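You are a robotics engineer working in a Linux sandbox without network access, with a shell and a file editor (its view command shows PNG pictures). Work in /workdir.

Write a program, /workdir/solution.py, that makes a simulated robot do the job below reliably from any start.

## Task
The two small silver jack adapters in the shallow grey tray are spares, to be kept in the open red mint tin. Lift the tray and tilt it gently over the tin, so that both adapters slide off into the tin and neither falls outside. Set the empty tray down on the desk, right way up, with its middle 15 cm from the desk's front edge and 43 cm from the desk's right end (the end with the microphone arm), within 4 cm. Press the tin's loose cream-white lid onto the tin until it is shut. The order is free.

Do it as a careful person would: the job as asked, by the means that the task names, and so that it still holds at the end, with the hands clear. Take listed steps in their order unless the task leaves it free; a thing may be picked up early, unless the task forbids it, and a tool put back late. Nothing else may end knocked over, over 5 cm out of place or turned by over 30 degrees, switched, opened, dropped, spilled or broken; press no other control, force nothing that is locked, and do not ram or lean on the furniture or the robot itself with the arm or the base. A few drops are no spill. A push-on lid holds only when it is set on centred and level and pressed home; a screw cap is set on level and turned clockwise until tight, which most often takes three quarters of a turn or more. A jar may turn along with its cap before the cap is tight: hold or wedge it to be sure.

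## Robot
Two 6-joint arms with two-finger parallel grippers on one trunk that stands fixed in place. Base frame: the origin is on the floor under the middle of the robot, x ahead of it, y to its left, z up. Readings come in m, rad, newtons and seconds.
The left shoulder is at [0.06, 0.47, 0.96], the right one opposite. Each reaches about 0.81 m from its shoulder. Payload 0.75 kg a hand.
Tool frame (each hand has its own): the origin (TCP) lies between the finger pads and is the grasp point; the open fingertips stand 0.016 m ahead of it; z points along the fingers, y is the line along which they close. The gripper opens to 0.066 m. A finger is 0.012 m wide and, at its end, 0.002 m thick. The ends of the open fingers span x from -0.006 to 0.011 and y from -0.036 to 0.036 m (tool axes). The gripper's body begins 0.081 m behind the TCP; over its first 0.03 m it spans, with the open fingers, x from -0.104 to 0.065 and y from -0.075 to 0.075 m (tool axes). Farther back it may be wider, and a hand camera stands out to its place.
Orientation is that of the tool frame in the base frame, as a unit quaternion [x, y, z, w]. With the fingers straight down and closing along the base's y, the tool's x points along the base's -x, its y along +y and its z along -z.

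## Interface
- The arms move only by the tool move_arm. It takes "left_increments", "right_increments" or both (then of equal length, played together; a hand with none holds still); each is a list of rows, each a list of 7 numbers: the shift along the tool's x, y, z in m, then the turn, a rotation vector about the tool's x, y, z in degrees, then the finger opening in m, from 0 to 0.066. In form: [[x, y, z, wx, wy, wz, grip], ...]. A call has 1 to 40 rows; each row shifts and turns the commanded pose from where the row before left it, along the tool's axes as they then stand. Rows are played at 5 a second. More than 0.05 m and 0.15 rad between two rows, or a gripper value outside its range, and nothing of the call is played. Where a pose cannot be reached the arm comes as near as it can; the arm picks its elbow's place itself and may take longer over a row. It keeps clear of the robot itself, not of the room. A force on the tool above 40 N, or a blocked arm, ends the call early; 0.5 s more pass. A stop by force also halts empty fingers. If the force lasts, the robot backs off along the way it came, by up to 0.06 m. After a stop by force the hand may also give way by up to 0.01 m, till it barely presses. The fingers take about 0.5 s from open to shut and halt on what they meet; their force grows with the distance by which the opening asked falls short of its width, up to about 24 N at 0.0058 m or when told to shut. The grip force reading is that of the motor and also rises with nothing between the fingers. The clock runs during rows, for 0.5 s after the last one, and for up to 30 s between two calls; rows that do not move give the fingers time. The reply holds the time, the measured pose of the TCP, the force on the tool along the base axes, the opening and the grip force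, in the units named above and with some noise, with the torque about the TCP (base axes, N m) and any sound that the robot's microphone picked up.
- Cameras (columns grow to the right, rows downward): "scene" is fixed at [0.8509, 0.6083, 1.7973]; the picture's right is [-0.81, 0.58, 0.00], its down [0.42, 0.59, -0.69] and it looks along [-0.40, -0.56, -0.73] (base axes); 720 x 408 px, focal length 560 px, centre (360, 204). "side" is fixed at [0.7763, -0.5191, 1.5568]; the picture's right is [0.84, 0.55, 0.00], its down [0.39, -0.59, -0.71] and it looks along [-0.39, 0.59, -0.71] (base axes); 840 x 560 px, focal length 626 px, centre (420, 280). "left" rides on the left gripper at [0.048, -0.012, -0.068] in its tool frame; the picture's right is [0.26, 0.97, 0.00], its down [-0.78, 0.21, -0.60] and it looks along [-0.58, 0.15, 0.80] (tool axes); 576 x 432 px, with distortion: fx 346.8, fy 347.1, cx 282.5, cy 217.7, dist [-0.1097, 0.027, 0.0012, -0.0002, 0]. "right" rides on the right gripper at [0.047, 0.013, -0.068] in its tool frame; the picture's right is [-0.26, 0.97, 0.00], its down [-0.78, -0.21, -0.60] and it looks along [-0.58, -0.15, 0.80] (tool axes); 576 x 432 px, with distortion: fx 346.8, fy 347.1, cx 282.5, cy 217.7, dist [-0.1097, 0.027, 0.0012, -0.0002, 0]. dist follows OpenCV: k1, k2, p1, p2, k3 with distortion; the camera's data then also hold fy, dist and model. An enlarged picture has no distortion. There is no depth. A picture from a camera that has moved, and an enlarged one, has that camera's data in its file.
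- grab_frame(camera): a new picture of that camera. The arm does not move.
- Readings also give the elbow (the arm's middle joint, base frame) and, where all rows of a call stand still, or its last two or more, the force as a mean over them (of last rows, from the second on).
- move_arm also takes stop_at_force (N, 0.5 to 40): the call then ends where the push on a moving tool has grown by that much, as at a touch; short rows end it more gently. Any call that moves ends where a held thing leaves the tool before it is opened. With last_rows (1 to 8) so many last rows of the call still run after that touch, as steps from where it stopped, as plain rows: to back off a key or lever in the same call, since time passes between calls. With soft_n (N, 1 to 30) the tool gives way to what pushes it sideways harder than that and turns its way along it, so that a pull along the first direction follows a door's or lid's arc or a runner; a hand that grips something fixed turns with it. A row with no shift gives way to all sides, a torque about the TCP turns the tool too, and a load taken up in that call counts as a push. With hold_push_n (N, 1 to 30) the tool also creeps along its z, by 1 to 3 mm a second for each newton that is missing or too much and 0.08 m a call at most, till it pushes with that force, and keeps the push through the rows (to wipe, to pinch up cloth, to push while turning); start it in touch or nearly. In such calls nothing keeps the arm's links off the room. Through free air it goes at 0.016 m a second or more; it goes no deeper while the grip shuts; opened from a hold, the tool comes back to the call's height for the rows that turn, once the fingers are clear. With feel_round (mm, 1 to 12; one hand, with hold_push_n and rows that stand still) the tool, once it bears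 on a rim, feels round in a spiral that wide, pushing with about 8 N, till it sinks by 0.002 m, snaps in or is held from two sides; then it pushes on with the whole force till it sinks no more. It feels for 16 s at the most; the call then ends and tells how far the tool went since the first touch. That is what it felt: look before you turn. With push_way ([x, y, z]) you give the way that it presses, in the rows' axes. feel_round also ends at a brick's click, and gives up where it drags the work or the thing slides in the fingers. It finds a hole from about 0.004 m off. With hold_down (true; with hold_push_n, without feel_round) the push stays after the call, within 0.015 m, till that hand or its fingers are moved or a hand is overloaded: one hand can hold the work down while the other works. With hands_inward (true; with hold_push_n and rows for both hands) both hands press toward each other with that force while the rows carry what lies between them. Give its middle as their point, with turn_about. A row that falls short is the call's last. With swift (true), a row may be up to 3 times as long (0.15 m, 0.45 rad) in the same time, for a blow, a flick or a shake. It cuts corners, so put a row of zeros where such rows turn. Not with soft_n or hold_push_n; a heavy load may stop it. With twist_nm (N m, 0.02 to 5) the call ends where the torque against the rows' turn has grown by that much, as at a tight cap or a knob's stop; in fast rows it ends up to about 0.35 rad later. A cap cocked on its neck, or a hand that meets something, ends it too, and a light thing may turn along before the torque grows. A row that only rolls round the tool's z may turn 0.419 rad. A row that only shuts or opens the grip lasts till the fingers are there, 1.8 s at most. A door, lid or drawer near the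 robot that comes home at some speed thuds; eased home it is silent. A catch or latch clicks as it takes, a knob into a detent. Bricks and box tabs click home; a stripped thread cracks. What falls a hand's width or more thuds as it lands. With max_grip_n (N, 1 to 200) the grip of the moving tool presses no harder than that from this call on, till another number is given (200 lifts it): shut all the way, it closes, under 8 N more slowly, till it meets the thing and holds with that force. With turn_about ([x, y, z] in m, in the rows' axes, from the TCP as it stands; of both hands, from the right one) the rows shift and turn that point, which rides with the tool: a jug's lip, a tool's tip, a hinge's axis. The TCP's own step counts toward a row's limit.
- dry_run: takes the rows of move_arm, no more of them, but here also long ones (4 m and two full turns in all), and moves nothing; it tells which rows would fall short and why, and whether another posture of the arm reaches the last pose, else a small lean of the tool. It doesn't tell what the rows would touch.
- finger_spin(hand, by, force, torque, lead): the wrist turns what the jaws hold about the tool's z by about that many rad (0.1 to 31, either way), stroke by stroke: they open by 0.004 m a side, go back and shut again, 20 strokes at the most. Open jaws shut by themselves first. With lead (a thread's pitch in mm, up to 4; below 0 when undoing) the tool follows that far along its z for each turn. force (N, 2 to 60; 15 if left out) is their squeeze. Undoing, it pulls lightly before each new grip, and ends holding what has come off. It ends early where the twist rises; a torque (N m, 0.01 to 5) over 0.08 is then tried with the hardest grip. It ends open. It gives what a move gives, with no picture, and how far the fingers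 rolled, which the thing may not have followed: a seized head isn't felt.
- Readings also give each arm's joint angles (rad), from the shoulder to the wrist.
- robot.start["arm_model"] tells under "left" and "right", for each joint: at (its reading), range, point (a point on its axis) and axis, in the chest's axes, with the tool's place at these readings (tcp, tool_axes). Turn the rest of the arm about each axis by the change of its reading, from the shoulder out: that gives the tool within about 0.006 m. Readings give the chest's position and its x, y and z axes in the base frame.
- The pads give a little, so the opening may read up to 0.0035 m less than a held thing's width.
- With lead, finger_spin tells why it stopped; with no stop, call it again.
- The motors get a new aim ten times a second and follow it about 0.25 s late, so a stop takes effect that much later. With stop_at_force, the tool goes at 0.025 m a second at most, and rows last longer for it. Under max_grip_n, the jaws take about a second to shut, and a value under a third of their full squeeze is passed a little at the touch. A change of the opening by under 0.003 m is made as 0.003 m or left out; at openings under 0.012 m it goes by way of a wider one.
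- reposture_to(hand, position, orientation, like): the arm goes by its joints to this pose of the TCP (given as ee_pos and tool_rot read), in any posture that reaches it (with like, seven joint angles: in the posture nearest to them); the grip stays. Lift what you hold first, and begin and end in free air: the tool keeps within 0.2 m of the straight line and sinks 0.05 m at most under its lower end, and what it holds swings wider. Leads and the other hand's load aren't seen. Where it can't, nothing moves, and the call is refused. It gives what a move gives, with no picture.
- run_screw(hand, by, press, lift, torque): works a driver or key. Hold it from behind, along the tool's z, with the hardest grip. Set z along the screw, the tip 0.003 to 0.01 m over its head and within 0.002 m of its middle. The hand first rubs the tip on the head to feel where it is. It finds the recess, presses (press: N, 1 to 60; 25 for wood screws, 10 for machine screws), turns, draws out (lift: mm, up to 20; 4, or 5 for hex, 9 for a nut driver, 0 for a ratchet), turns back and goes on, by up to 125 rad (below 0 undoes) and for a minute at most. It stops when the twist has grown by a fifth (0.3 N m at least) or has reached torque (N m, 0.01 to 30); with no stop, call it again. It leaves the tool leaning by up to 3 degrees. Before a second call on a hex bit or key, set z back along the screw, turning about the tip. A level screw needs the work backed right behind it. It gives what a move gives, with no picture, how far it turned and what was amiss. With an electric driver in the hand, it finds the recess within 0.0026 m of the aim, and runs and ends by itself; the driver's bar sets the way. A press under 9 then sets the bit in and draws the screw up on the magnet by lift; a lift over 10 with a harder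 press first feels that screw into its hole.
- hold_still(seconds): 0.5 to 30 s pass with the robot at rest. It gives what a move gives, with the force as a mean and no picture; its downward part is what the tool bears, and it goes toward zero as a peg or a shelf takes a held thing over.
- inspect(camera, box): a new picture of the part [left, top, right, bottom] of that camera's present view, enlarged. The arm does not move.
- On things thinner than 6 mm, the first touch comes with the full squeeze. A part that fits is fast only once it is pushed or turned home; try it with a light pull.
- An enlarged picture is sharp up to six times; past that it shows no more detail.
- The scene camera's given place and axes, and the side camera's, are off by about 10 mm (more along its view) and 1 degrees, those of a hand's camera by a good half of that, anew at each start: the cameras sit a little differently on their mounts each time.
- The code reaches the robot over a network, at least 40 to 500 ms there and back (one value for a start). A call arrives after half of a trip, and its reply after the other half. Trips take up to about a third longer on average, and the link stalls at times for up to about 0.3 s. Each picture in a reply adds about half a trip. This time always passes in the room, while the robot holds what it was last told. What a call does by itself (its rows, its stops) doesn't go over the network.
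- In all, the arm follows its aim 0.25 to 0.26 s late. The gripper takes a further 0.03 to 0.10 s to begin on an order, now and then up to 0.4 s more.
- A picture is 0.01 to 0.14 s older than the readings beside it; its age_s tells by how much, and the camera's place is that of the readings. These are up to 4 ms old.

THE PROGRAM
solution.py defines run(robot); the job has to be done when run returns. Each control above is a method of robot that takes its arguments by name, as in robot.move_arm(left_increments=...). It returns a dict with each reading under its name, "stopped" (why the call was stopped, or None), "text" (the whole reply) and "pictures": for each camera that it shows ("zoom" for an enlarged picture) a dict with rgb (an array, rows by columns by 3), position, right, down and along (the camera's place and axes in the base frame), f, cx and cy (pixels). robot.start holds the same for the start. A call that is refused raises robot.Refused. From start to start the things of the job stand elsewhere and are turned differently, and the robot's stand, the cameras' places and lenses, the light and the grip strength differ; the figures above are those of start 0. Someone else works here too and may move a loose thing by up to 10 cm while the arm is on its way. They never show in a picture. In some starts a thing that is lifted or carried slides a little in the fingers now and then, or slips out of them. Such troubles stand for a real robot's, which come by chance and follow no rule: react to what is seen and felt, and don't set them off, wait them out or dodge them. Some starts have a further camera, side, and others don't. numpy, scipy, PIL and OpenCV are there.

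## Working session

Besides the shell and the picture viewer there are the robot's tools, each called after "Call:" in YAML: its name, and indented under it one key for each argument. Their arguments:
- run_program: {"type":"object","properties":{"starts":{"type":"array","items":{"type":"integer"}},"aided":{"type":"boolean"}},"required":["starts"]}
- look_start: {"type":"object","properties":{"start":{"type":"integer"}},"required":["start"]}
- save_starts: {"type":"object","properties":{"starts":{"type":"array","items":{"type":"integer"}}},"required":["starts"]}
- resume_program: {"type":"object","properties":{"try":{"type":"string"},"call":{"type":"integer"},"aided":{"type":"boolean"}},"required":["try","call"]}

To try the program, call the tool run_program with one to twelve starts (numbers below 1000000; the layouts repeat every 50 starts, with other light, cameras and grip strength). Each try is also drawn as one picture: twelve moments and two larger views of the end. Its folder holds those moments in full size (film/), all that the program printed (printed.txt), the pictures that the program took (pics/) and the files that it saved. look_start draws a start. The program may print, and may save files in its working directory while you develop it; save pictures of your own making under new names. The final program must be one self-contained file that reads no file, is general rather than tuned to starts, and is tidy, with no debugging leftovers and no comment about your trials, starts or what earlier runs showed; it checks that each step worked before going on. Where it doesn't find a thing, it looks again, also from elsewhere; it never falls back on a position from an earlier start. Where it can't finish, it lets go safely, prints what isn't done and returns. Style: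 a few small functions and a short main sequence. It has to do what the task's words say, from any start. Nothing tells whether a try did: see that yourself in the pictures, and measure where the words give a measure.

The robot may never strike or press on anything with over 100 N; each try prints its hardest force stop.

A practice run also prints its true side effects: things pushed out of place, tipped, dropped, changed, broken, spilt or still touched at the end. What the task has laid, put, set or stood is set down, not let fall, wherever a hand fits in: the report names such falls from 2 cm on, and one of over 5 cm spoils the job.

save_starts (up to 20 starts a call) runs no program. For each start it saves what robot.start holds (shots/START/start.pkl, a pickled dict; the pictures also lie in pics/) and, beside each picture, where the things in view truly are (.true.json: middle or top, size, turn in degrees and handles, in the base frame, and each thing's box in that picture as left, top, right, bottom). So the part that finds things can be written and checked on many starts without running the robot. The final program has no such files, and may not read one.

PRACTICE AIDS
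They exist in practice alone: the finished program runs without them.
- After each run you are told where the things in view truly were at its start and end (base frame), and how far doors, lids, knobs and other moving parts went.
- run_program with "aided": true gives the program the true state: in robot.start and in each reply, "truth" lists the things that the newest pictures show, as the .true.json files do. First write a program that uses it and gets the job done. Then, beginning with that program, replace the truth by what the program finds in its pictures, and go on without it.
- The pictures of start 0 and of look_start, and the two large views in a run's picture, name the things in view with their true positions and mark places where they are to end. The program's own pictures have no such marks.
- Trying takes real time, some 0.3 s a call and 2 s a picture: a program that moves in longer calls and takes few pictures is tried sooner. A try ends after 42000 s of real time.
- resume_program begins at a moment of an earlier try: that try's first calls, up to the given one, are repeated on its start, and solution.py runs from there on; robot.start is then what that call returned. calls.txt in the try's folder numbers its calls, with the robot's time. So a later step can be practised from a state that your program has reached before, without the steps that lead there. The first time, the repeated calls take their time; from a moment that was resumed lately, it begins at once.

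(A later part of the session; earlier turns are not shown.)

Call:
run_program:
  starts: [75,79,82,83,85,86,87,88,89,100,104,107]
  aided: true

```text
start 75: the program ran to its end; ended at 553 s after 365 calls; force stops 0; side effects: none; picture: runs/057_start75/film.png
truly, at the start (base frame, m): badge blank tray middle [0.5, -0.18, 0.807], turned -90.0 degrees; mint tin middle [0.598, 0.013, 0.835], turned 69.0 degrees; jack adapter middle [0.5, -0.196, 0.809], turned -90.0 degrees; jack adapter middle [0.509, -0.171, 0.809], turned -90.0 degrees; studio desk top [0.52, -0.01, 0.8], turned -90.0 degrees; microphone boom middle [0.522, -0.336, 1.223], turned to 45.0 degrees (shut -5.0, open 45.0); mint tin lid middle [0.5, 0.1, 0.806], turned -90.0 degrees; headphones middle [0.521, 0.345, 0.842], turned -70.0 degrees
truly, at the end (base frame, m): badge blank tray middle [0.471, -0.301, 0.807], turned -117.0 degrees; mint tin middle [0.613, 0.007, 0.835], turned 65.0 degrees; jack adapter middle [0.602, 0.009, 0.808], turned 82.0 degrees; jack adapter middle [0.625, 0.018, 0.824], turned -165.0 degrees; studio desk top [0.52, -0.01, 0.8], turned -90.0 degrees; headphones middle [0.521, 0.345, 0.842], turned -70.0 degrees; right arrow key middle [0.367, -0.091, 0.678], slid to -0.0 (shut 0.0, open 0.002); down arrow key middle [0.367, -0.072, 0.678], slid to -0.0 (shut 0.0, open 0.002); headphone lead middle [0.495, 0.523, 0.808]; microphone arm middle [0.395, -0.629, 0.965], turned to -20.0 degrees (shut -20.0, open 80.0); up arrow key middle [0.387, -0.072, 0.678], slid to -0.0 (shut 0.0, open 0.002); left arrow key middle [0.367, -0.052, 0.678], slid to -0.0 (shut 0.0, open 0.002); microphone boom middle [0.522, -0.336, 1.223], turned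 to 45.0 degrees (shut -5.0, open 45.0); computer mouse middle [0.44, -0.48, 0.679], turned -98.0 degrees; right control key middle [0.367, 0.004, 0.678], slid to -0.0 (shut 0.0, open 0.002); right shift key middle [0.391, -0.006, 0.678], slid to -0.0 (shut 0.0, open 0.002)
truly, parts that move: microphone boom turns from -5 (shut) to 45 (open) degrees: 45 at the start, 45 to 45 on the way, 45 at the end; left alt key slides from 0 (shut) to 2 (open) mm: -0 at the start, -0 to -0 on the way, -0 at the end; left control key slides from 0 (shut) to 2 (open) mm: -0 at the start, -0 to -0 on the way, -0 at the end; function key slides from 0 (shut) to 2 (open) mm: -0 at the start, -0 to -0 on the way, -0 at the end; space bar slides from 0 (shut) to 2 (open) mm: -0 at the start, -0 to -0 on the way, -0 at the end; n key slides from 0 (shut) to 2 (open) mm: -0 at the start, -0 to -0 on the way, -0 at the end; m key slides from 0 (shut) to 2 (open) mm: -0 at the start, -0 to -0 on the way, -0 at the end; comma key slides from 0 (shut) to 2 (open) mm: -0 at the start, -0 to -0 on the way, -0 at the end
The job is done.

start 79: the program ran to its end; ended at 543 s after 355 calls; force stops 0; side effects: none; picture: runs/057_start79/film.png
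truly, at the start (base frame, m): badge blank tray middle [0.45, -0.18, 0.807], turned -90.0 degrees; mint tin middle [0.534, -0.026, 0.835], turned -110.0 degrees; jack adapter middle [0.45, -0.196, 0.809], turned -90.0 degrees; jack adapter middle [0.459, -0.171, 0.809], turned -90.0 degrees; studio desk top [0.47, -0.01, 0.8], turned -90.0 degrees; microphone boom middle [0.472, -0.336, 1.223], turned to 45.0 degrees (shut -5.0, open 45.0); mint tin lid middle [0.45, 0.1, 0.806], turned -90.0 degrees; headphones middle [0.471, 0.345, 0.842], turned -70.0 degrees; gate pedal footswitch middle [0.616, -0.192, 0.847], slid to -0.0 (shut 0.0, open 0.004); chorus pedal footswitch middle [0.646, -0.117, 0.847], slid to -0.0 (shut 0.0, open 0.004)
truly, at the end (base frame, m): badge blank tray middle [0.46, -0.308, 0.807], turned -118.0 degrees; mint tin middle [0.538, -0.031, 0.835], turned -115.0 degrees; jack adapter middle [0.547, -0.03, 0.808], turned 66.0 degrees; jack adapter middle [0.534, -0.022, 0.808], turned 75.0 degrees; studio desk top [0.47, -0.01, 0.8], turned -90.0 degrees; headphones middle [0.471, 0.345, 0.842], turned -70.0 degrees; microphone boom middle [0.472, -0.336, 1.223], turned to 45.0 degrees (shut -5.0, open 45.0); right arrow key middle [0.317, -0.091, 0.678], slid to -0.0 (shut 0.0, open 0.002); headphone lead middle [0.445, 0.523, 0.808]; down arrow key middle [0.317, -0.072, 0.678], slid to -0.0 (shut 0.0, open 0.002); microphone arm middle [0.345, -0.629, 0.965], turned to -20.0 degrees (shut -20.0, open 80.0); up arrow key middle [0.337, -0.072, 0.678], slid to -0.0 (shut 0.0, open 0.002); left arrow key middle [0.317, -0.052, 0.678], slid to -0.0 (shut 0.0, open 0.002); mint tin lid middle [0.538, -0.031, 0.876], turned -107.0 degrees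; right shift key middle [0.341, -0.006, 0.678], slid to -0.0 (shut 0.0, open 0.002); right control key middle [0.317, 0.004, 0.678], slid to -0.0 (shut 0.0, open 0.002)
truly, parts that move: microphone boom turns from -5 (shut) to 45 (open) degrees: 45 at the start, 45 to 45 on the way, 45 at the end; gate pedal footswitch slides from 0 (shut) to 4 (open) mm: -0 at the start, -0 to -0 on the way, -0 at the end; chorus pedal footswitch slides from 0 (shut) to 4 (open) mm: -0 at the start, -0 to -0 on the way, -0 at the end; right arrow key slides from 0 (shut) to 2 (open) mm: -0 at the start, -0 to -0 on the way, -0 at the end; down arrow key slides from 0 (shut) to 2 (open) mm: -0 at the start, -0 to -0 on the way, -0 at the end; left arrow key slides from 0 (shut) to 2 (open) mm: -0 at the start, -0 to -0 on the way, -0 at the end; up arrow key slides from 0 (shut) to 2 (open) mm: -0 at the start, -0 to -0 on the way, -0 at the end; right alt key slides from 0 (shut) to 2 (open) mm: -0 at the start, -0 to -0 on the way, -0 at the end
The job is done.

start 82: the program ran to its end; ended at 397 s after 318 calls; force stops 0; side effects: none; picture: runs/057_start82/film.png
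truly, at the start (base frame, m): badge blank tray middle [0.5, -0.13, 0.807], turned -90.0 degrees; mint tin middle [0.406, 0.085, 0.835], turned 125.0 degrees; jack adapter middle [0.5, -0.146, 0.809], turned -90.0 degrees; jack adapter middle [0.509, -0.121, 0.809], turned -90.0 degrees; studio desk top [0.52, 0.04, 0.8], turned -90.0 degrees; microphone boom middle [0.522, -0.286, 1.223], turned to 45.0 degrees (shut -5.0, open 45.0); mint tin lid middle [0.5, 0.15, 0.806], turned -90.0 degrees; headphones middle [0.521, 0.394, 0.842], turned -70.0 degrees; space bar middle [0.367, 0.16, 0.678], slid to -0.0 (shut 0.0, open 0.002)
truly, at the end (base frame, m): badge blank tray middle [0.486, -0.23, 0.807], turned -113.0 degrees; mint tin middle [0.4, 0.087, 0.835], turned 123.0 degrees; jack adapter middle [0.394, 0.09, 0.808], turned 143.0 degrees; jack adapter middle [0.39, 0.072, 0.808], turned 123.0 degrees; studio desk top [0.52, 0.04, 0.8], turned -90.0 degrees; mint tin lid middle [0.4, 0.087, 0.876], turned -56.0 degrees; headphones middle [0.521, 0.394, 0.842], turned -70.0 degrees; microphone arm middle [0.394, -0.579, 0.965], turned to -20.0 degrees (shut -20.0, open 80.0); computer mouse middle [0.44, -0.43, 0.679], turned -98.0 degrees; microphone boom middle [0.522, -0.286, 1.223], turned to 45.0 degrees (shut -5.0, open 45.0); right arrow key middle [0.367, -0.041, 0.678], slid to -0.0 (shut 0.0, open 0.002); down arrow key middle [0.367, -0.022, 0.678], slid to -0.0 (shut 0.0, open 0.002); right alt key middle [0.367, 0.084, 0.678], slid to -0.0 (shut 0.0, open 0.002); up arrow key middle [0.387, -0.022, 0.678], slid to -0.0 (shut 0.0, open 0.002); computer keyboard middle [0.409, 0.12, 0.667], turned -90.0 degrees; headphone lead middle [0.496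, 0.573, 0.808]
truly, parts that move: microphone boom turns from -5 (shut) to 45 (open) degrees: 45 at the start, 45 to 45 on the way, 45 at the end; space bar slides from 0 (shut) to 2 (open) mm: -0 at the start, -0 to -0 on the way, -0 at the end; microphone arm turns from -20 (shut) to 80 (open) degrees: -20 at the start, -20 to -20 on the way, -20 at the end; function key slides from 0 (shut) to 2 (open) mm: -0 at the start, -0 to -0 on the way, -0 at the end; left alt key slides from 0 (shut) to 2 (open) mm: -0 at the start, -0 to -0 on the way, -0 at the end; left control key slides from 0 (shut) to 2 (open) mm: -0 at the start, -0 to -0 on the way, -0 at the end; right alt key slides from 0 (shut) to 2 (open) mm: -0 at the start, -0 to -0 on the way, -0 at the end; right control key slides from 0 (shut) to 2 (open) mm: -0 at the start, -0 to -0 on the way, -0 at the end
The job is done.

start 83: the program ran to its end; ended at 467 s after 317 calls; force stops 0; side effects: none; picture: runs/057_start83/film.png
truly, at the start (base frame, m): badge blank tray middle [0.45, -0.08, 0.807], turned -90.0 degrees; mint tin middle [0.404, 0.107, 0.835], turned -16.0 degrees; jack adapter middle [0.45, -0.096, 0.809], turned -90.0 degrees; jack adapter middle [0.459, -0.071, 0.809], turned -90.0 degrees; studio desk top [0.47, 0.09, 0.8], turned -90.0 degrees; microphone boom middle [0.472, -0.236, 1.223], turned to 45.0 degrees (shut -5.0, open 45.0); mint tin lid middle [0.45, 0.2, 0.806], turned -90.0 degrees; headphones middle [0.471, 0.445, 0.842], turned -70.0 degrees; gate pedal footswitch middle [0.616, -0.092, 0.847], slid to -0.0 (shut 0.0, open 0.004)
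truly, at the end (base frame, m): badge blank tray middle [0.431, -0.196, 0.807], turned -110.0 degrees; mint tin middle [0.399, 0.104, 0.835], turned -14.0 degrees; jack adapter middle [0.418, 0.109, 0.826], turned 32.0 degrees; jack adapter middle [0.399, 0.094, 0.808], turned 163.0 degrees; studio desk top [0.47, 0.09, 0.8], turned -90.0 degrees; microphone arm middle [0.345, -0.529, 0.965], turned to -20.0 degrees (shut -20.0, open 80.0); mint tin lid middle [0.399, 0.104, 0.876], turned -16.0 degrees; headphones middle [0.471, 0.445, 0.842], turned -70.0 degrees; microphone boom middle [0.472, -0.236, 1.223], turned to 45.0 degrees (shut -5.0, open 45.0); computer mouse middle [0.39, -0.38, 0.679], turned -98.0 degrees; right alt key middle [0.317, 0.134, 0.678], slid to -0.0 (shut 0.0, open 0.002); computer keyboard middle [0.359, 0.17, 0.667], turned -90.0 degrees; right control key middle [0.317, 0.104, 0.678], slid to -0.0 (shut 0.0, open 0.002); right arrow key middle [0.317, 0.009, 0.678], slid to -0.0 (shut 0.0, open 0.002); vocal microphone lead middle [0.498, -0.558, 0.824]; left arrow key middle [0.317, 0.048, 0.678], slid to -0.0 (shut 0.0, open 0.002)
truly, parts that move: microphone boom turns from -5 (shut) to 45 (open) degrees: 45 at the start, 45 to 45 on the way, 45 at the end; gate pedal footswitch slides from 0 (shut) to 4 (open) mm: -0 at the start, -0 to -0 on the way, -0 at the end; microphone arm turns from -20 (shut) to 80 (open) degrees: -20 at the start, -20 to -20 on the way, -20 at the end; space bar slides from 0 (shut) to 2 (open) mm: -0 at the start, -0 to -0 on the way, -0 at the end; m key slides from 0 (shut) to 2 (open) mm: -0 at the start, -0 to -0 on the way, -0 at the end; n key slides from 0 (shut) to 2 (open) mm: -0 at the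 start, -0 to -0 on the way, -0 at the end; comma key slides from 0 (shut) to 2 (open) mm: -0 at the start, -0 to -0 on the way, -0 at the end; b key slides from 0 (shut) to 2 (open) mm: -0 at the start, -0 to -0 on the way, -0 at the end
The job is done.

start 85: the program ran to its end; ended at 409 s after 288 calls; force stops 0; side effects: none; picture: runs/057_start85/film.png
truly, at the start (base frame, m): badge blank tray middle [0.5, -0.18, 0.807], turned -90.0 degrees; mint tin middle [0.412, 0.052, 0.835], turned -95.0 degrees; jack adapter middle [0.5, -0.196, 0.809], turned -90.0 degrees; jack adapter middle [0.509, -0.171, 0.809], turned -90.0 degrees; studio desk top [0.52, -0.01, 0.8], turned -90.0 degrees; microphone boom middle [0.522, -0.336, 1.223], turned to 45.0 degrees (shut -5.0, open 45.0); mint tin lid middle [0.5, 0.1, 0.806], turned -90.0 degrees; headphones middle [0.521, 0.344, 0.842], turned -70.0 degrees
truly, at the end (base frame, m): badge blank tray middle [0.477, -0.306, 0.807], turned -118.0 degrees; mint tin middle [0.404, 0.052, 0.835], turned -96.0 degrees; jack adapter middle [0.394, 0.033, 0.827], turned -17.0 degrees; jack adapter middle [0.406, 0.043, 0.808], turned 126.0 degrees; studio desk top [0.52, -0.01, 0.8], turned -90.0 degrees; headphones middle [0.521, 0.344, 0.842], turned -70.0 degrees; mint tin lid middle [0.404, 0.052, 0.876], turned -95.0 degrees; right arrow key middle [0.367, -0.091, 0.678], slid to -0.0 (shut 0.0, open 0.002); down arrow key middle [0.367, -0.072, 0.678], slid to -0.0 (shut 0.0, open 0.002); microphone arm middle [0.394, -0.629, 0.965], turned to -20.0 degrees (shut -20.0, open 80.0); up arrow key middle [0.387, -0.072, 0.678], slid to -0.0 (shut 0.0, open 0.002); headphone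 lead middle [0.496, 0.523, 0.808]; left arrow key middle [0.367, -0.052, 0.678], slid to -0.0 (shut 0.0, open 0.002); microphone boom middle [0.522, -0.336, 1.223], turned to 45.0 degrees (shut -5.0, open 45.0); space bar middle [0.367, 0.11, 0.678], slid to -0.0 (shut 0.0, open 0.002); h key middle [0.412, 0.117, 0.678], slid to -0.0 (shut 0.0, open 0.002)
truly, parts that move: microphone boom turns from -5 (shut) to 45 (open) degrees: 45 at the start, 45 to 45 on the way, 45 at the end; left alt key slides from 0 (shut) to 2 (open) mm: -0 at the start, -0 to -0 on the way, -0 at the end; function key slides from 0 (shut) to 2 (open) mm: -0 at the start, -0 to -0 on the way, -0 at the end; left control key slides from 0 (shut) to 2 (open) mm: -0 at the start, -0 to -0 on the way, -0 at the end; space bar slides from 0 (shut) to 2 (open) mm: -0 at the start, -0 to -0 on the way, -0 at the end; m key slides from 0 (shut) to 2 (open) mm: -0 at the start, -0 to -0 on the way, -0 at the end; comma key slides from 0 (shut) to 2 (open) mm: -0 at the start, -0 to -0 on the way, -0 at the end; full stop key slides from 0 (shut) to 2 (open) mm: -0 at the start, -0 to -0 on the way, -0 at the end
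The job is done.

start 86: the program ran to its end; ended at 473 s after 340 calls; force stops 0; side effects: none; picture: runs/057_start86/film.png
truly, at the start (base frame, m): badge blank tray middle [0.5, -0.08, 0.807], turned -90.0 degrees; mint tin middle [0.565, 0.072, 0.835], turned -153.0 degrees; jack adapter middle [0.5, -0.096, 0.809], turned -90.0 degrees; jack adapter middle [0.509, -0.071, 0.809], turned -90.0 degrees; studio desk top [0.52, 0.09, 0.8], turned -90.0 degrees; microphone boom middle [0.522, -0.236, 1.223], turned to 45.0 degrees (shut -5.0, open 45.0); mint tin lid middle [0.5, 0.2, 0.806], turned -90.0 degrees
truly, at the end (base frame, m): badge blank tray middle [0.485, -0.198, 0.807], turned -118.0 degrees; mint tin middle [0.575, 0.066, 0.835], turned -132.0 degrees; jack adapter middle [0.574, 0.07, 0.808], turned 55.0 degrees; jack adapter middle [0.578, 0.056, 0.808], turned 58.0 degrees; studio desk top [0.52, 0.09, 0.8], turned -90.0 degrees; microphone arm middle [0.395, -0.529, 0.965], turned to -20.0 degrees (shut -20.0, open 80.0); headphones middle [0.521, 0.445, 0.842], turned -70.0 degrees; computer mouse middle [0.44, -0.38, 0.679], turned -98.0 degrees; microphone boom middle [0.522, -0.236, 1.223], turned to 45.0 degrees (shut -5.0, open 45.0); computer keyboard middle [0.409, 0.17, 0.667], turned -90.0 degrees; apostrophe key middle [0.412, 0.12, 0.678], slid to -0.0 (shut 0.0, open 0.002); right shift key middle [0.391, 0.094, 0.678], slid to -0.0 (shut 0.0, open 0.002); mint tin lid middle [0.575, 0.066, 0.876], turned -133.0 degrees; enter key middle [0.412, 0.087, 0.678], slid to -0.0 (shut 0.0, open 0.002); right arrow key middle [0.367, 0.009, 0.678], slid to -0.0 (shut 0.0, open 0.002); left arrow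 key middle [0.367, 0.048, 0.678], slid to -0.0 (shut 0.0, open 0.002)
truly, parts that move: microphone boom turns from -5 (shut) to 45 (open) degrees: 45 at the start, 45 to 45 on the way, 45 at the end; microphone arm turns from -20 (shut) to 80 (open) degrees: -20 at the start, -20 to -20 on the way, -20 at the end; space bar slides from 0 (shut) to 2 (open) mm: -0 at the start, -0 to -0 on the way, -0 at the end; function key slides from 0 (shut) to 2 (open) mm: -0 at the start, -0 to -0 on the way, -0 at the end; right alt key slides from 0 (shut) to 2 (open) mm: -0 at the start, -0 to -0 on the way, -0 at the end; left alt key slides from 0 (shut) to 2 (open) mm: -0 at the start, -0 to -0 on the way, -0 at the end; right control key slides from 0 (shut) to 2 (open) mm: -0 at the start, -0 to -0 on the way, -0 at the end; left control key slides from 0 (shut) to 2 (open) mm: -0 at the start, -0 to -0 on the way, -0 at the end
Trouble: the right hand has missed its grasp.
The job is done.

start 87: the program ran to its end; ended at 433 s after 388 calls; force stops 0; side effects: none; picture: runs/057_start87/film.png
truly, at the start (base frame, m): badge blank tray middle [0.45, -0.08, 0.807], turned -90.0 degrees; mint tin middle [0.521, 0.104, 0.835], turned -87.0 degrees; jack adapter middle [0.45, -0.096, 0.809], turned -90.0 degrees; jack adapter middle [0.459, -0.071, 0.809], turned -90.0 degrees; studio desk top [0.47, 0.09, 0.8], turned -90.0 degrees; microphone boom middle [0.472, -0.236, 1.223], turned to 45.0 degrees (shut -5.0, open 45.0); mint tin lid middle [0.45, 0.2, 0.806], turned -90.0 degrees; headphones middle [0.471, 0.444, 0.842], turned -70.0 degrees; gate pedal footswitch middle [0.616, -0.092, 0.847], slid to -0.0 (shut 0.0,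 open 0.004)
truly, at the end (base frame, m): badge blank tray middle [0.422, -0.193, 0.807], turned -113.0 degrees; mint tin middle [0.527, 0.102, 0.835], turned -87.0 degrees; jack adapter middle [0.526, 0.118, 0.815], turned 29.0 degrees; jack adapter middle [0.524, 0.108, 0.808], turned 135.0 degrees; studio desk top [0.47, 0.09, 0.8], turned -90.0 degrees; microphone arm middle [0.344, -0.529, 0.965], turned to -20.0 degrees (shut -20.0, open 80.0); headphones middle [0.471, 0.444, 0.842], turned -70.0 degrees; computer mouse middle [0.39, -0.38, 0.679], turned -98.0 degrees; microphone boom middle [0.472, -0.236, 1.223], turned to 45.0 degrees (shut -5.0, open 45.0); mint tin lid middle [0.527, 0.102, 0.876], turned -87.0 degrees; computer keyboard middle [0.359, 0.17, 0.667], turned -90.0 degrees; right arrow key middle [0.317, 0.009, 0.678], slid to -0.0 (shut 0.0, open 0.002); vocal microphone lead middle [0.498, -0.558, 0.824]; headphone lead middle [0.446, 0.623, 0.808]
truly, parts that move: microphone boom turns from -5 (shut) to 45 (open) degrees: 45 at the start, 45 to 45 on the way, 45 at the end; gate pedal footswitch slides from 0 (shut) to 4 (open) mm: -0 at the start, -0 to -0 on the way, -0 at the end; microphone arm turns from -20 (shut) to 80 (open) degrees: -20 at the start, -20 to -20 on the way, -20 at the end; right arrow key slides from 0 (shut) to 2 (open) mm: -0 at the start, -0 to -0 on the way, -0 at the end; space bar slides from 0 (shut) to 2 (open) mm: -0 at the start, -0 to -0 on the way, -0 at the end; n key slides from 0 (shut) to 2 (open) mm: -0 at the start, -0 to -0 on the way, -0 at the end; m key slides from 0 (shut) to 2 (open) mm: -0 at the start, -0 to -0 on the way, -0 at the end; b key slides from 0 (shut) to 2 (open) mm: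 -0 at the start, -0 to -0 on the way, -0 at the end
Trouble: the right arm has stopped in row 5 (right hand): the held thing left the tool; the commanded pose is now the measured one.
The job is done.

start 88: the program ran to its end; ended at 528 s after 334 calls; force stops 0; side effects: none; picture: runs/057_start88/film.png
truly, at the start (base frame, m): badge blank tray middle [0.4, -0.13, 0.807], turned -90.0 degrees; mint tin middle [0.547, 0.079, 0.835], turned -82.0 degrees; jack adapter middle [0.4, -0.146, 0.809], turned -90.0 degrees; jack adapter middle [0.409, -0.121, 0.809], turned -90.0 degrees; studio desk top [0.42, 0.04, 0.8], turned -90.0 degrees; microphone boom middle [0.422, -0.286, 1.223], turned to 45.0 degrees (shut -5.0, open 45.0); mint tin lid middle [0.4, 0.15, 0.806], turned -90.0 degrees; gate pedal footswitch middle [0.566, -0.142, 0.847], slid to -0.0 (shut 0.0, open 0.004); chorus pedal footswitch middle [0.596, -0.067, 0.847], slid to -0.0 (shut 0.0, open 0.004); headphones middle [0.421, 0.395, 0.842], turned -70.0 degrees; preamp power switch middle [0.632, -0.239, 0.911], turned to 38.0 degrees (shut 0.0, open 38.0); gate pedal middle [0.6, -0.145, 0.82], turned -95.0 degrees
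truly, at the end (base frame, m): badge blank tray middle [0.395, -0.246, 0.807], turned -112.0 degrees; mint tin middle [0.49, 0.009, 0.835], turned -87.0 degrees; jack adapter middle [0.495, 0.006, 0.808], turned 101.0 degrees; jack adapter middle [0.473, 0.004, 0.808], turned 94.0 degrees; studio desk top [0.42, 0.04, 0.8], turned -90.0 degrees; headphones middle [0.421, 0.395, 0.842], turned -70.0 degrees; microphone arm middle [0.295, -0.579, 0.965], turned to -20.0 degrees (shut -20.0, open 80.0); microphone boom middle [0.422, -0.286, 1.223], turned to 45.0 degrees (shut -5.0, open 45.0); space bar middle [0.267, 0.16, 0.678], slid to -0.0 (shut 0.0, open 0.002); right arrow key middle [0.267, -0.041, 0.678], slid to -0.0 (shut 0.0, open 0.002); headphone lead middle [0.395, 0.573, 0.808]; gate pedal footswitch middle [0.566, -0.142, 0.847], slid to -0.0 (shut 0.0, open 0.004); down arrow key middle [0.267, -0.022, 0.678], slid to -0.0 (shut 0.0, open 0.002); computer keyboard middle [0.309, 0.12, 0.667], turned -90.0 degrees; right alt key middle [0.267, 0.084, 0.678], slid to -0.0 (shut 0.0, open 0.002); mint tin lid middle [0.49, 0.009, 0.876], turned -84.0 degrees
truly, parts that move: microphone boom turns from -5 (shut) to 45 (open) degrees: 45 at the start, 45 to 45 on the way, 45 at the end; gate pedal footswitch slides from 0 (shut) to 4 (open) mm: -0 at the start, -0 to -0 on the way, -0 at the end; chorus pedal footswitch slides from 0 (shut) to 4 (open) mm: -0 at the start, -0 to -0 on the way, -0 at the end; preamp power switch turns from 0 (shut) to 38 (open) degrees: 38 at the start, 38 to 38 on the way, 38 at the end; microphone arm turns from -20 (shut) to 80 (open) degrees: -20 at the start, -20 to -20 on the way, -20 at the end; function key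 slides from 0 (shut) to 2 (open) mm: -0 at the start, -0 to -0 on the way, -0 at the end; space bar slides from 0 (shut) to 2 (open) mm: -0 at the start, -0 to -0 on the way, -0 at the end; left alt key slides from 0 (shut) to 2 (open) mm: -0 at the start, -0 to -0 on the way, -0 at the end
Trouble: the tin is not seen where it should be.
The job is done.

start 89: the program ran to its end; ended at 516 s after 354 calls; force stops 0; side effects: none; picture: runs/057_start89/film.png
truly, at the start (base frame, m): badge blank tray middle [0.4, -0.13, 0.807], turned -90.0 degrees; mint tin middle [0.392, 0.032, 0.835], turned 87.0 degrees; jack adapter middle [0.4, -0.146, 0.809], turned -90.0 degrees; jack adapter middle [0.409, -0.121, 0.809], turned -90.0 degrees; studio desk top [0.42, 0.04, 0.8], turned -90.0 degrees; microphone boom middle [0.422, -0.285, 1.218], turned to 43.9 degrees (shut -5.0, open 45.0); mint tin lid middle [0.4, 0.15, 0.806], turned -90.0 degrees; gate pedal footswitch middle [0.566, -0.142, 0.847], slid to -0.0 (shut 0.0, open 0.004); headphones middle [0.421, 0.395, 0.842], turned -70.0 degrees; chorus pedal footswitch middle [0.596, -0.067, 0.847], slid to -0.0 (shut 0.0, open 0.004); preamp power switch middle [0.632, -0.239, 0.911], turned to 38.0 degrees (shut 0.0, open 38.0); pick box lid middle [0.62, 0.015, 0.849], turned -78.0 degrees
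truly, at the end (base frame, m): badge blank tray middle [0.372, -0.234, 0.807], turned -114.0 degrees; mint tin middle [0.328, 0.004, 0.835], turned 85.0 degrees; jack adapter middle [0.331, 0.01, 0.808], turned 82.0 degrees; jack adapter middle [0.313, 0.012, 0.808], turned -96.0 degrees; studio desk top [0.42, 0.04, 0.8], turned -90.0 degrees; headphones middle [0.421, 0.395, 0.842], turned -70.0 degrees; microphone arm middle [0.295, -0.579, 0.965], turned to -20.0 degrees (shut -20.0, open 80.0); microphone boom middle [0.422, -0.285, 1.218], turned to 43.9 degrees (shut -5.0, open 45.0); mint tin lid middle [0.328, 0.004, 0.876], turned -94.0 degrees; function key middle [0.267, 0.232, 0.678], slid to -0.0 (shut 0.0, open 0.002); space bar middle [0.267, 0.16, 0.678], slid to -0.0 (shut 0.0, open 0.002); headphone lead middle [0.395, 0.573, 0.808]; right arrow key middle [0.267, -0.041, 0.678], slid to -0.0 (shut 0.0, open 0.002); gate pedal footswitch middle [0.566, -0.142, 0.847], slid to -0.0 (shut 0.0, open 0.004); down arrow key middle [0.267, -0.022, 0.678], slid to -0.0 (shut 0.0, open 0.002); computer keyboard middle [0.309, 0.12, 0.667], turned -90.0 degrees
truly, parts that move: microphone boom turns from -5 (shut) to 45 (open) degrees: 43.9 at the start, 43.9 to 43.9 on the way, 43.9 at the end; gate pedal footswitch slides from 0 (shut) to 4 (open) mm: -0 at the start, -0 to -0 on the way, -0 at the end; chorus pedal footswitch slides from 0 (shut) to 4 (open) mm: -0 at the start, -0 to -0 on the way, -0 at the end; preamp power switch turns from 0 (shut) to 38 (open) degrees: 38 at the start, 38 to 38 on the way, 38 at the end; microphone arm turns from -20 (shut) to 80 (open) degrees: -20 at the start, -20 to -20 on the way, -20 at the end; monitor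 controller mono switch turns from 0 (shut) to 38 (open) degrees: -0 at the start, -0 to -0 on the way, -0 at the end; function key slides from 0 (shut) to 2 (open) mm: -0 at the start, -0 to -0 on the way, -0 at the end; space bar slides from 0 (shut) to 2 (open) mm: -0 at the start, -0 to -0 on the way, -0 at the end
Trouble: the tin is not seen where it should be.
Trouble: the right arm has stopped in row 7 (right hand): the held thing left the tool; the commanded pose is now the measured one.
The job is done.

start 100: the program ran to its end; ended at 513 s after 248 calls; force stops 0; side effects: none; picture: runs/057_start100/film.png
truly, at the start (base frame, m): badge blank tray middle [0.5, -0.18, 0.807], turned -90.0 degrees; mint tin middle [0.623, 0.044, 0.835], turned 93.0 degrees; jack adapter middle [0.5, -0.196, 0.809], turned -90.0 degrees; jack adapter middle [0.509, -0.171, 0.809], turned -90.0 degrees; studio desk top [0.52, -0.01, 0.8], turned -90.0 degrees; microphone boom middle [0.522, -0.336, 1.223], turned to 45.0 degrees (shut -5.0, open 45.0); mint tin lid middle [0.5, 0.1, 0.806], turned -90.0 degrees; headphones middle [0.521, 0.345, 0.842], turned -70.0 degrees
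truly, at the end (base frame, m): badge blank tray middle [0.489, -0.311, 0.807], turned -111.0 degrees; mint tin middle [0.67, 0.132, 0.835], turned 93.0 degrees; jack adapter middle [0.484, -0.315, 0.808], turned -109.0 degrees; jack adapter middle [0.502, -0.296, 0.808], turned -110.0 degrees; studio desk top [0.52, -0.01, 0.8], turned -90.0 degrees; headphones middle [0.521, 0.345, 0.842], turned -70.0 degrees; right arrow key middle [0.367, -0.091, 0.678], slid to -0.0 (shut 0.0, open 0.002); mint tin lid middle [0.5, 0.1, 0.806], turned -90.0 degrees; microphone arm middle [0.395, -0.629, 0.965], turned to -20.0 degrees (shut -20.0, open 80.0); down arrow key middle [0.367, -0.072, 0.678], slid to -0.0 (shut 0.0, open 0.002); microphone boom middle [0.522, -0.336, 1.223], turned to 45.0 degrees (shut -5.0, open 45.0); headphone lead middle [0.495, 0.523, 0.808]; up arrow key middle [0.387, -0.072, 0.678], slid to -0.0 (shut 0.0, open 0.002); left arrow key middle [0.367, -0.052, 0.678], slid to -0.0 (shut 0.0, open 0.002); computer mouse middle [0.44, -0.48, 0.679], turned -98.0 degrees; comma key middle [0.391, 0.073, 0.678], slid to -0.0 (shut 0.0, open 0.002)
truly, parts that move: microphone boom turns from -5 (shut) to 45 (open) degrees: 45 at the start, 45 to 45 on the way, 45 at the end; left alt key slides from 0 (shut) to 2 (open) mm: -0 at the start, -0 to -0 on the way, -0 at the end; function key slides from 0 (shut) to 2 (open) mm: -0 at the start, -0 to -0 on the way, -0 at the end; left control key slides from 0 (shut) to 2 (open) mm: -0 at the start, -0 to -0 on the way, -0 at the end; space bar slides from 0 (shut) to 2 (open) mm: -0 at the start, -0 to -0 on the way, -0 at the end; right alt key slides from 0 (shut) to 2 (open) mm: -0 at the start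, -0 to -0 on the way, -0 at the end; full stop key slides from 0 (shut) to 2 (open) mm: -0 at the start, -0 to -0 on the way, -0 at the end; slash key slides from 0 (shut) to 2 (open) mm: -0 at the start, -0 to -0 on the way, -0 at the end
Trouble: the tin is not seen where it should be.
Trouble: the tin is not seen where it should be.
Trouble: the tin is not seen where it should be.
Trouble: the tin is not seen where it should be.
Trouble: the tin is not seen where it should be.
Trouble: the tin is not seen where it should be.
Trouble: the tin is not seen where it should be.
Trouble: the tin is not seen where it should be.
Trouble: the tin is not seen where it should be.
Trouble: the tin is not seen where it should be.
Not done: pouring the adapters into the tin, setting the tray down at its goal, shutting the tin, putting the tin back with its lid shut.

start 104: the program ran to its end; ended at 577 s after 450 calls; force stops 0; side effects: none; picture: runs/057_start104/film.png
truly, at the start (base frame, m): badge blank tray middle [0.4, -0.18, 0.807], turned -90.0 degrees; mint tin middle [0.514, 0.035, 0.835], turned 129.0 degrees; jack adapter middle [0.4, -0.196, 0.809], turned -90.0 degrees; jack adapter middle [0.409, -0.171, 0.809], turned -90.0 degrees; studio desk top [0.42, -0.01, 0.8], turned -90.0 degrees; microphone boom middle [0.422, -0.336, 1.223], turned to 45.0 degrees (shut -5.0, open 45.0); mint tin lid middle [0.4, 0.1, 0.806], turned -90.0 degrees; gate pedal footswitch middle [0.566, -0.192, 0.847], slid to -0.0 (shut 0.0, open 0.004); headphones middle [0.421, 0.345, 0.842], turned -70.0 degrees; preamp power switch middle [0.632, -0.29, 0.911], turned to 38.0 degrees (shut 0.0, open 38.0); chorus pedal footswitch middle [0.596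, -0.117, 0.847], slid to -0.0 (shut 0.0, open 0.004); preamp phantom switch middle [0.632, -0.335, 0.902], turned to -0.0 degrees (shut 0.0, open 38.0); gate pedal middle [0.6, -0.195, 0.82], turned -95.0 degrees; gate pedal depth knob middle [0.633, -0.213, 0.848], turned to 108.0 degrees (shut 0.0, open 270.0); pick box lid middle [0.62, -0.035, 0.849], turned -78.0 degrees; gate pedal level knob middle [0.635, -0.183, 0.848], turned to 108.0 degrees (shut 0.0, open 270.0)
truly, at the end (base frame, m): badge blank tray middle [0.384, -0.3, 0.807], turned -115.0 degrees; mint tin middle [0.529, 0.024, 0.835], turned 127.0 degrees; jack adapter middle [0.405, -0.115, 0.804], turned 74.0 degrees; jack adapter middle [0.522, 0.018, 0.808], turned 122.0 degrees; studio desk top [0.42, -0.01, 0.8], turned -90.0 degrees; headphones middle [0.421, 0.345, 0.842], turned -70.0 degrees; microphone boom middle [0.422, -0.336, 1.223], turned to 45.0 degrees (shut -5.0, open 45.0); headphone lead middle [0.395, 0.523, 0.808]; left control key middle [0.267, 0.236, 0.678], slid to -0.0 (shut 0.0, open 0.002); left alt key middle [0.267, 0.207, 0.678], slid to -0.0 (shut 0.0, open 0.002); right arrow key middle [0.267, -0.091, 0.678], slid to -0.0 (shut 0.0, open 0.002); function key middle [0.267, 0.182, 0.678], slid to -0.0 (shut 0.0, open 0.002); microphone arm middle [0.295, -0.629, 0.965], turned to -20.0 degrees (shut -20.0, open 80.0); down arrow key middle [0.267, -0.072, 0.678], slid to -0.0 (shut 0.0, open 0.002); left arrow key middle [0.267, -0.052, 0.678], slid to -0.0 (shut 0.0, open 0.002); gate pedal footswitch middle [0.566, -0.192, 0.847], slid to -0.0 (shut 0.0, open 0.004)
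truly, parts that move: microphone boom turns from -5 (shut) to 45 (open) degrees: 45 at the start, 45 to 45 on the way, 45 at the end; gate pedal footswitch slides from 0 (shut) to 4 (open) mm: -0 at the start, -0 to -0 on the way, -0 at the end; preamp power switch turns from 0 (shut) to 38 (open) degrees: 38 at the start, 38 to 38 on the way, 38 at the end; chorus pedal footswitch slides from 0 (shut) to 4 (open) mm: -0 at the start, -0 to -0 on the way, -0 at the end; preamp phantom switch turns from 0 (shut) to 38 (open) degrees: -0 at the start, -0 to -0 on the way, -0 at the end; gate pedal depth knob turns from 0 (shut) to 270 (open) degrees: 108 at the start, 108 to 108 on the way, 108 at the end; gate pedal level knob turns from 0 (shut) to 270 (open) degrees: 108 at the start, 108 to 108 on the way, 108 at the end; right arrow key slides from 0 (shut) to 2 (open) mm: -0 at the start, -0 to -0 on the way, -0 at the end
Trouble: the right arm has stopped in row 5 (right hand): the held thing left the tool; the commanded pose is now the measured one.
Trouble: the right arm has stopped in row 5 (right hand): the held thing left the tool; the commanded pose is now the measured one.
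The job is done.

start 107: the program ran to its end; ended at 432 s after 326 calls; force stops 0; side effects: none; picture: runs/057_start107/film.png
truly, at the start (base frame, m): badge blank tray middle [0.4, -0.13, 0.807], turned -90.0 degrees; mint tin middle [0.519, 0.095, 0.835], turned 56.0 degrees; jack adapter middle [0.4, -0.146, 0.809], turned -90.0 degrees; jack adapter middle [0.409, -0.121, 0.809], turned -90.0 degrees; studio desk top [0.42, 0.04, 0.8], turned -90.0 degrees; microphone boom middle [0.422, -0.286, 1.223], turned to 45.0 degrees (shut -5.0, open 45.0); mint tin lid middle [0.4, 0.15, 0.806], turned -90.0 degrees; gate pedal footswitch middle [0.566, -0.142, 0.847], slid to -0.0 (shut 0.0, open 0.004); headphones middle [0.421, 0.394, 0.842], turned -70.0 degrees; chorus pedal footswitch middle [0.596, -0.067, 0.847], slid to -0.0 (shut 0.0, open 0.004); preamp power switch middle [0.632, -0.24, 0.911], turned to 38.0 degrees (shut 0.0, open 38.0)
truly, at the end (base frame, m): badge blank tray middle [0.383, -0.233, 0.807], turned -113.0 degrees; mint tin middle [0.52, 0.095, 0.835], turned 59.0 degrees; jack adapter middle [0.508, 0.099, 0.808], turned 67.0 degrees; jack adapter middle [0.523, 0.1, 0.808], turned 79.0 degrees; studio desk top [0.42, 0.04, 0.8], turned -90.0 degrees; headphones middle [0.421, 0.394, 0.842], turned -70.0 degrees; microphone arm middle [0.294, -0.579, 0.965], turned to -20.0 degrees (shut -20.0, open 80.0); microphone boom middle [0.422, -0.286, 1.223], turned to 45.0 degrees (shut -5.0, open 45.0); space bar middle [0.267, 0.16, 0.678], slid to -0.0 (shut 0.0, open 0.002); right arrow key middle [0.267, -0.041, 0.678], slid to -0.0 (shut 0.0, open 0.002); mint tin lid middle [0.52, 0.095,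 0.876], turned -122.0 degrees; headphone lead middle [0.396, 0.573, 0.808]; down arrow key middle [0.267, -0.022, 0.678], slid to -0.0 (shut 0.0, open 0.002); gate pedal footswitch middle [0.566, -0.142, 0.847], slid to -0.0 (shut 0.0, open 0.004); left arrow key middle [0.267, -0.002, 0.678], slid to -0.0 (shut 0.0, open 0.002); computer keyboard middle [0.309, 0.12, 0.667], turned -90.0 degrees
truly, parts that move: microphone boom turns from -5 (shut) to 45 (open) degrees: 45 at the start, 45 to 45 on the way, 45 at the end; gate pedal footswitch slides from 0 (shut) to 4 (open) mm: -0 at the start, -0 to -0 on the way, -0 at the end; chorus pedal footswitch slides from 0 (shut) to 4 (open) mm: -0 at the start, -0 to -0 on the way, -0 at the end; preamp power switch turns from 0 (shut) to 38 (open) degrees: 38 at the start, 38 to 38 on the way, 38 at the end; microphone arm turns from -20 (shut) to 80 (open) degrees: -20 at the start, -20 to -20 on the way, -20 at the end; monitor controller mono switch turns from 0 (shut) to 38 (open) degrees: -0 at the start, -0 to -0 on the way, -0 at the end; function key slides from 0 (shut) to 2 (open) mm: -0 at the start, -0 to -0 on the way, -0 at the end; space bar slides from 0 (shut) to 2 (open) mm: -0 at the start, -0 to -0 on the way, -0 at the end
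The job is done.
```

```bash
cd /workdir; cut -c1-140 runs/057_start100/trace.txt | sed -n '20,62p'; echo; echo 104; awk '$1>=60' runs/057_start104/trace.txt | grep -v -E "set_lid|watch_tin" | cut -c1-150
```

```text
34 #16 view_desk tray 0.24 414,-287,791/3,-3,93 G 1,-12,-9 E -86,-107,-9/3
35 #17 view_desk tray 0.13 378,-146,811/3,-1,2 G -2,-22,11 E -122,33,11/-88
36 #18 view_desk tray 0.42 515,-160,812/-1,-2,92 G 33,15,12 E 15,19,12/2
36 view_desk TROUBLE the tray is not seen standing near its place
40 #19 view_desk tray 0.31 523,-153,809/-0,-3,92 G -9,-13,9 E 23,27,9/2
41 #20 view_desk tray 0.20 429,-297,811/-1,-3,0 G -14,-4,11 E -72,-117,11/-90
42 #21 view_desk tray 0.18 380,-145,811/-3,-5,-0 G 0,-14,11 E -121,36,11/90
43 #22 view_desk tray 0.20 507,-160,817/-1,-1,92 G 26,15,17 E 7,20,17/2
43 view_desk TROUBLE the tray is not seen standing near its place
47 #23 view_desk tray 0.11 449,-152,780/3,-2,115 G -0,-0,-20 E -51,28,-20/25
48 #24 view_desk tray 0.03 375,-265,799/0,-1,113 G 7,-8,-1 E -125,-85,-1/23
49 #25 view_desk tray 0.30 482,-152,790/3,-3,92 G 1,23,-10 E -17,27,-10/2
49 view_desk TROUBLE the tray is not seen standing near its place
53 #26 view_desk tray 0.71 515,-157,816/-2,-1,91 G -23,-20,16 E 15,23,16/1
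54 DESK (34, 0.23, 0.65, 0.013) tray rel 162,552,-0/0,0,89 true 160,550
57 #28 examine tray 0.68 502,-179,797/1,-3,88 G -4,-6,-3 E 2,1,-3/-2
58 #29 marks 7,-10
58 TRAY miss False true 160,550
63 #30 view_desk tray 0.73 475,-163,783/3,-1,91 G 7,4,-17 E -24,17,-17/1
64 view_desk TROUBLE the edges of the desk are not seen
68 #32 view_desk tray 0.72 491,-148,804/1,-2,91 G -7,-8,4 E -9,32,4/1
69 DESK (28, 0.25, 0.55, 0.022) tray rel 162,552,0/0,0,89 true 160,550
73 #34 search lid 1.00 494,99,783/0,-0,89 G 18,-3,-17 E -6,-1,-17/-1
76 #35 search tin 0.84 621,42,782/0,-1,91 G 16,0,-18 E -2,-2,-18/-2
79 #36 examine lid 0.98 501,100,794/0,0,90 G 7,-1,-6 E 1,0,-6/0
79 ==== STEP survey True [('tin', '623,44,800', 93), ('lid', '500,100,800', -90)]
83 #37 examine tray 0.75 501,-178,797/1,-3,88 G -3,-5,-3 E 1,1,-3/-2
84 #38 marks 7,-11
84 TRAY miss 116,41,0/0,0,23 true 160,550
87 #39 examine tray 0.75 501,-178,797/1,-3,88 G -3,-6,-3 E 2,1,-3/-2
89 #40 take tray 0.36 497,-179,792/1,-2,88 G -4,-1,-5 E -2,0,-8/-2
99 touch right 1,1,-8 7
100 grip right 0.0023
100 took tray right lean 20 to 490,-301,800/0,0,65
112 touch right 0,0,-0 10
118 #41 examine tray 0.69 491,-310,796/2,-2,67 G -2,-3,-4 E 2,1,-4/-2
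119 #42 marks 17,-3
119 TRAY miss -8,-5,0/0,0,2 true 149,419
124 #43 examine tin 0.85 627,42,793/1,-0,93 G -11,6,-7 E 5,-2,-7/-0
126 #44 take tin 0.11 626,40,812/-0,0,-87 G -2,-3,19 E -44,-93,12/-0
126 take TROUBLE the tin is not seen where it should be
131 #45 examine tray 0.70 491,-309,797/2,-2,67 G -3,-5,-3 E 2,1,-4/-2
132 #46 marks 16,-2

104
60 touch right 2,1,6 8
66 #16 examine tray 0.75 388,-302,789/-0,3,65 G 1,-6,-11 E 4,-6,-11/1
67 #17 marks 13,-7
67 TRAY miss 0,6,0/0,0,-0 true 144,434
72 #18 examine tin 0.90 522,21,799/4,-1,-57 G -13,7,-1 E 6,-15,-1/-6
74 #19 take tin 0.70 520,26,797/4,-0,-57 G -3,6,-2 E 3,-10,-3/-6
77 grip left 0.0491
77 took tin left lean 30 to 430,-30,800/0,0,-95
92 touch left -0,-1,-6 8
98 #20 examine tin 0.97 435,-39,799/-4,-1,84 G -13,18,-1 E 0,-18,-1/-6
102 #21 pour tin 0.99 443,-29,785/-0,3,90 G 6,3,-15 E 10,-5,-15/0
105 #22 examine tray 0.76 388,-302,790/-0,3,65 G 0,-6,-10 E 4,-6,-10/1
107 #23 take tray 0.33 380,-301,792/-0,3,65 G -9,1,3 E -4,-5,-8/1
116 touch right -1,1,-9 13
117 grip right 0.0023
117 took tray right lean 25 to 478,-44,947/-65,0,84
125 STOP right elbow 138 stopped in row 5 (right hand): the held thing left the tool; the commanded pose 
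125 move TROUBLE the right arm has stopped in row 5 (right hand): the held thing left the tool; the commanded pose is now the measured one
129 #25 bar none
131 #26 bar none
133 #27 bar none
135 #28 bar none
137 #29 bar none
139 #30 bar none
142 #31 examine tray 0.80 371,-378,793/-0,3,64 G -6,-4,-7 E 5,-7,-7/1
145 #32 examine tray 0.77 369,-377,790/-0,2,64 G 1,-5,-10 E 3,-7,-10/1
146 #33 marks 0,0
146 TRAY miss -76,-9,0/0,0,-1 true 126,360
149 #34 examine tray 0.76 369,-377,790/-0,2,64 G 0,-6,-10 E 3,-7,-10/1
151 #35 take tray 0.57 374,-380,800/-2,3,64 G 5,-3,10 E 8,-10,-0/1
159 touch right 1,0,0 12
160 grip right 0.0023
160 took tray right lean 20 to 393,-305,800/0,0,65
163 STOP right elbow 107 stopped in row 5 (right hand): the held thing left the tool; the commanded pose 
163 move TROUBLE the right arm has stopped in row 5 (right hand): the held thing left the tool; the commanded pose is now the measured one
169 #36 bar none
171 #37 bar none
173 #38 bar none
175 #39 bar none
177 #40 bar none
179 #41 bar none
182 #42 examine tray 0.82 380,-353,792/-0,2,65 G 3,5,-8 E 5,-6,-8/0
183 #43 marks 1,-1
183 TRAY miss -49,-8,0/0,0,0 true 135,384
186 #44 examine tray 0.78 379,-353,790/-0,2,65 G -1,-6,-10 E 4,-6,-10/0
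188 #45 take tray 0.55 384,-356,800/-1,3,65 G 5,-3,10 E 9,-10,0/-0
196 touch right 3,1,-1 8
197 grip right 0.0023
197 took tray right lean 20 to 393,-305,800/0,0,65
209 touch right 2,0,-0 9
215 #46 examine tray 0.76 390,-303,790/-0,3,66 G -0,-4,-10 E 4,-6,-10/1
216 #47 marks 2,4
216 TRAY miss 0,4,0/0,0,1 true 146,433
221 #48 examine tin 0.95 437,-39,799/-4,-1,85 G -10,13,-1 E 2,-17,-1/-5
225 #49 pour tin 0.99 443,-28,785/-0,3,91 G 4,-1,-15 E 10,-5,-15/1
228 #50 examine tray 0.77 390,-304,790/-0,3,66 G 0,-6,-10 E 4,-6,-10/1
230 #51 take tray 0.33 384,-305,781/-0,3,66 G -6,-2,-9 E -2,-8,-19/1
241 touch right 0,1,-9 11
242 grip right 0.0023
242 took tray right lean 25 to 480,-43,947/-65,0,85
256 POUR 65 63 tin 432,-22 lip -6,-4 gap 34 ad ['-43,-13,114', '10,-12,115']
257 #54 tilt_tray tilted 0.79 460,-46,950/-68,-3,86 G -5,-3,6 E -10,-18,1/-5
262 POUR 70 69 tin 432,-22 lip -5,-10 gap 21 ad ['-43,-17,101', '10,-18,100']
263 #56 tilt_tray tilted 0.72 463,-44,939/-74,-2,85 G -1,1,-3 E -10,-17,2/-5
268 POUR 78 77 tin 432,-22 lip -5,-10 gap 16 ad ['-43,-17,96', '10,-17,95']
269 #58 tilt_tray tilted 0.75 457,-43,936/-83,-2,85 G -1,-1,-1 E -10,-15,1/-4
274 POUR 86 83 tin 432,-22 lip -8,-12 gap 3 ad ['-47,-18,83', '6,-19,81']
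275 #60 tilt_tray tilted 0.69 457,-48,922/-88,-1,84 G 3,-4,-9 E -7,-18,-0/-5
281 POUR 86 86 tin 432,-22 lip -4,-13 gap 15 ad ['-43,-18,93', '10,-19,92']
282 #62 tilt_tray tilted 0.77 454,-45,934/-90,-2,85 G 2,-2,2 E -8,-18,-1/-4
287 POUR 93 93 tin 432,-22 lip -4,-11 gap 6 ad ['-43,-14,84', '10,-15,83']
288 #64 tilt_tray tilted 0.72 446,-52,932/-96,-1,84 G 2,-1,-5 E -9,-26,6/-5
293 POUR 93 95 tin 432,-22 lip -3,-12 gap 14 ad ['-41,-15,91', '12,-16,90']
294 #66 tilt_tray tilted 0.72 445,-53,940/-98,-2,83 G 1,-3,2 E -9,-27,5/-6
299 POUR 100 102 tin 432,-22 lip -2,-13 gap 10 ad ['-40,-16,88', '13,-15,87']
300 #68 tilt_tray tilted 0.68 440,-52,936/-106,-1,83 G 2,-2,-4 E -8,-27,4/-7
305 POUR 107 108 tin 432,-22 lip -1,-12 gap 11 ad ['-39,-15,90', '14,-14,89']
306 #70 tilt_tray tilted 0.71 438,-53,937/-111,-2,85 G 6,-3,-1 E -4,-29,3/-6
311 POUR 114 117 tin 431,-21 lip -1,-10 gap 14 ad ['-94,28,4', '0,8,8']
312 #72 tilt_tray tilted 0.78 426,-49,938/-120,-1,84 G 1,0,2 E -6,-26,3/-5
317 POUR 120 122 tin 431,-21 lip -1,-9 gap 15 ad ['-94,28,4', '0,8,8']
318 #74 tilt_tray tilted 0.78 421,-49,938/-126,-2,85 G 2,-1,-2 E -6,-26,3/-5
332 touch right 1,0,1 10
339 #75 examine tray 0.77 389,-307,790/-0,3,66 G 2,-6,-10 E 5,-7,-10/1
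340 #76 marks None
340 TRAY miss -4,3,0/0,0,1 true 144,430
344 #77 look_into_tin tin 0.92 430,-28,786/1,-2,-88 G -7,11,-14 E -2,-6,-14/1
345 #78 rings 4
346 ==== STEP fill_tin True [('tin', '431,-21,800', 91), ('lid', '400,100,800', -90)]
349 #79 examine tray 0.77 389,-307,790/-0,3,66 G 0,-6,-10 E 5,-7,-10/1
350 #80 marks None
350 TRAY miss -3,3,0/0,0,1 true 144,430
350 ==== STEP place_tray True [('tin', '431,-21,800', 91), ('lid', '400,100,800', -90)]
355 #81 examine tin 0.96 435,-38,799/-4,-1,85 G -8,13,-1 E 1,-17,-1/-6
358 #82 examine lid 0.97 400,83,800/-4,-2,84 G -0,2,0 E 0,-17,0/-6
360 #83 take lid 0.84 401,92,791/-4,-0,84 G 0,9,-9 E 0,-8,-9/-6
371 touch left 1,-0,-7 6
372 grip left 0.0523
372 took lid left lean 30 to 435,-38,895/0,0,85
397 touch left 1,0,2 2
401 LIDON 0,0,71/0,0,1
410 touch left 1,-1,2 8
411 SOUND heard: snap
418 press None
419 ==== STEP shut_tin True [('tin', '430,-22,800', 90), ('lid', '430,-22,870', -89)]
422 #91 examine lid 0.88 429,-36,870/-4,-1,86 G -1,3,0 E -1,-14,0/-5
425 #92 examine lid 0.87 429,-36,871/-4,-1,86 G -3,2,1 E -2,-14,1/-5
427 #93 take lid 0.85 430,-31,863/4,-0,-94 G 1,5,-8 E -1,-9,-7/-5
431 grip left 0.0519
431 took lid left lean 30 to 522,20,870/0,0,-57
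443 touch left 0,-3,10 4
449 #94 examine lid 0.86 530,10,870/-3,2,122 G 2,-2,-0 E 1,-14,-0/-6
449 ==== STEP return_tin True [('tin', '529,24,800', 127), ('lid', '529,24,870', -52)]
```

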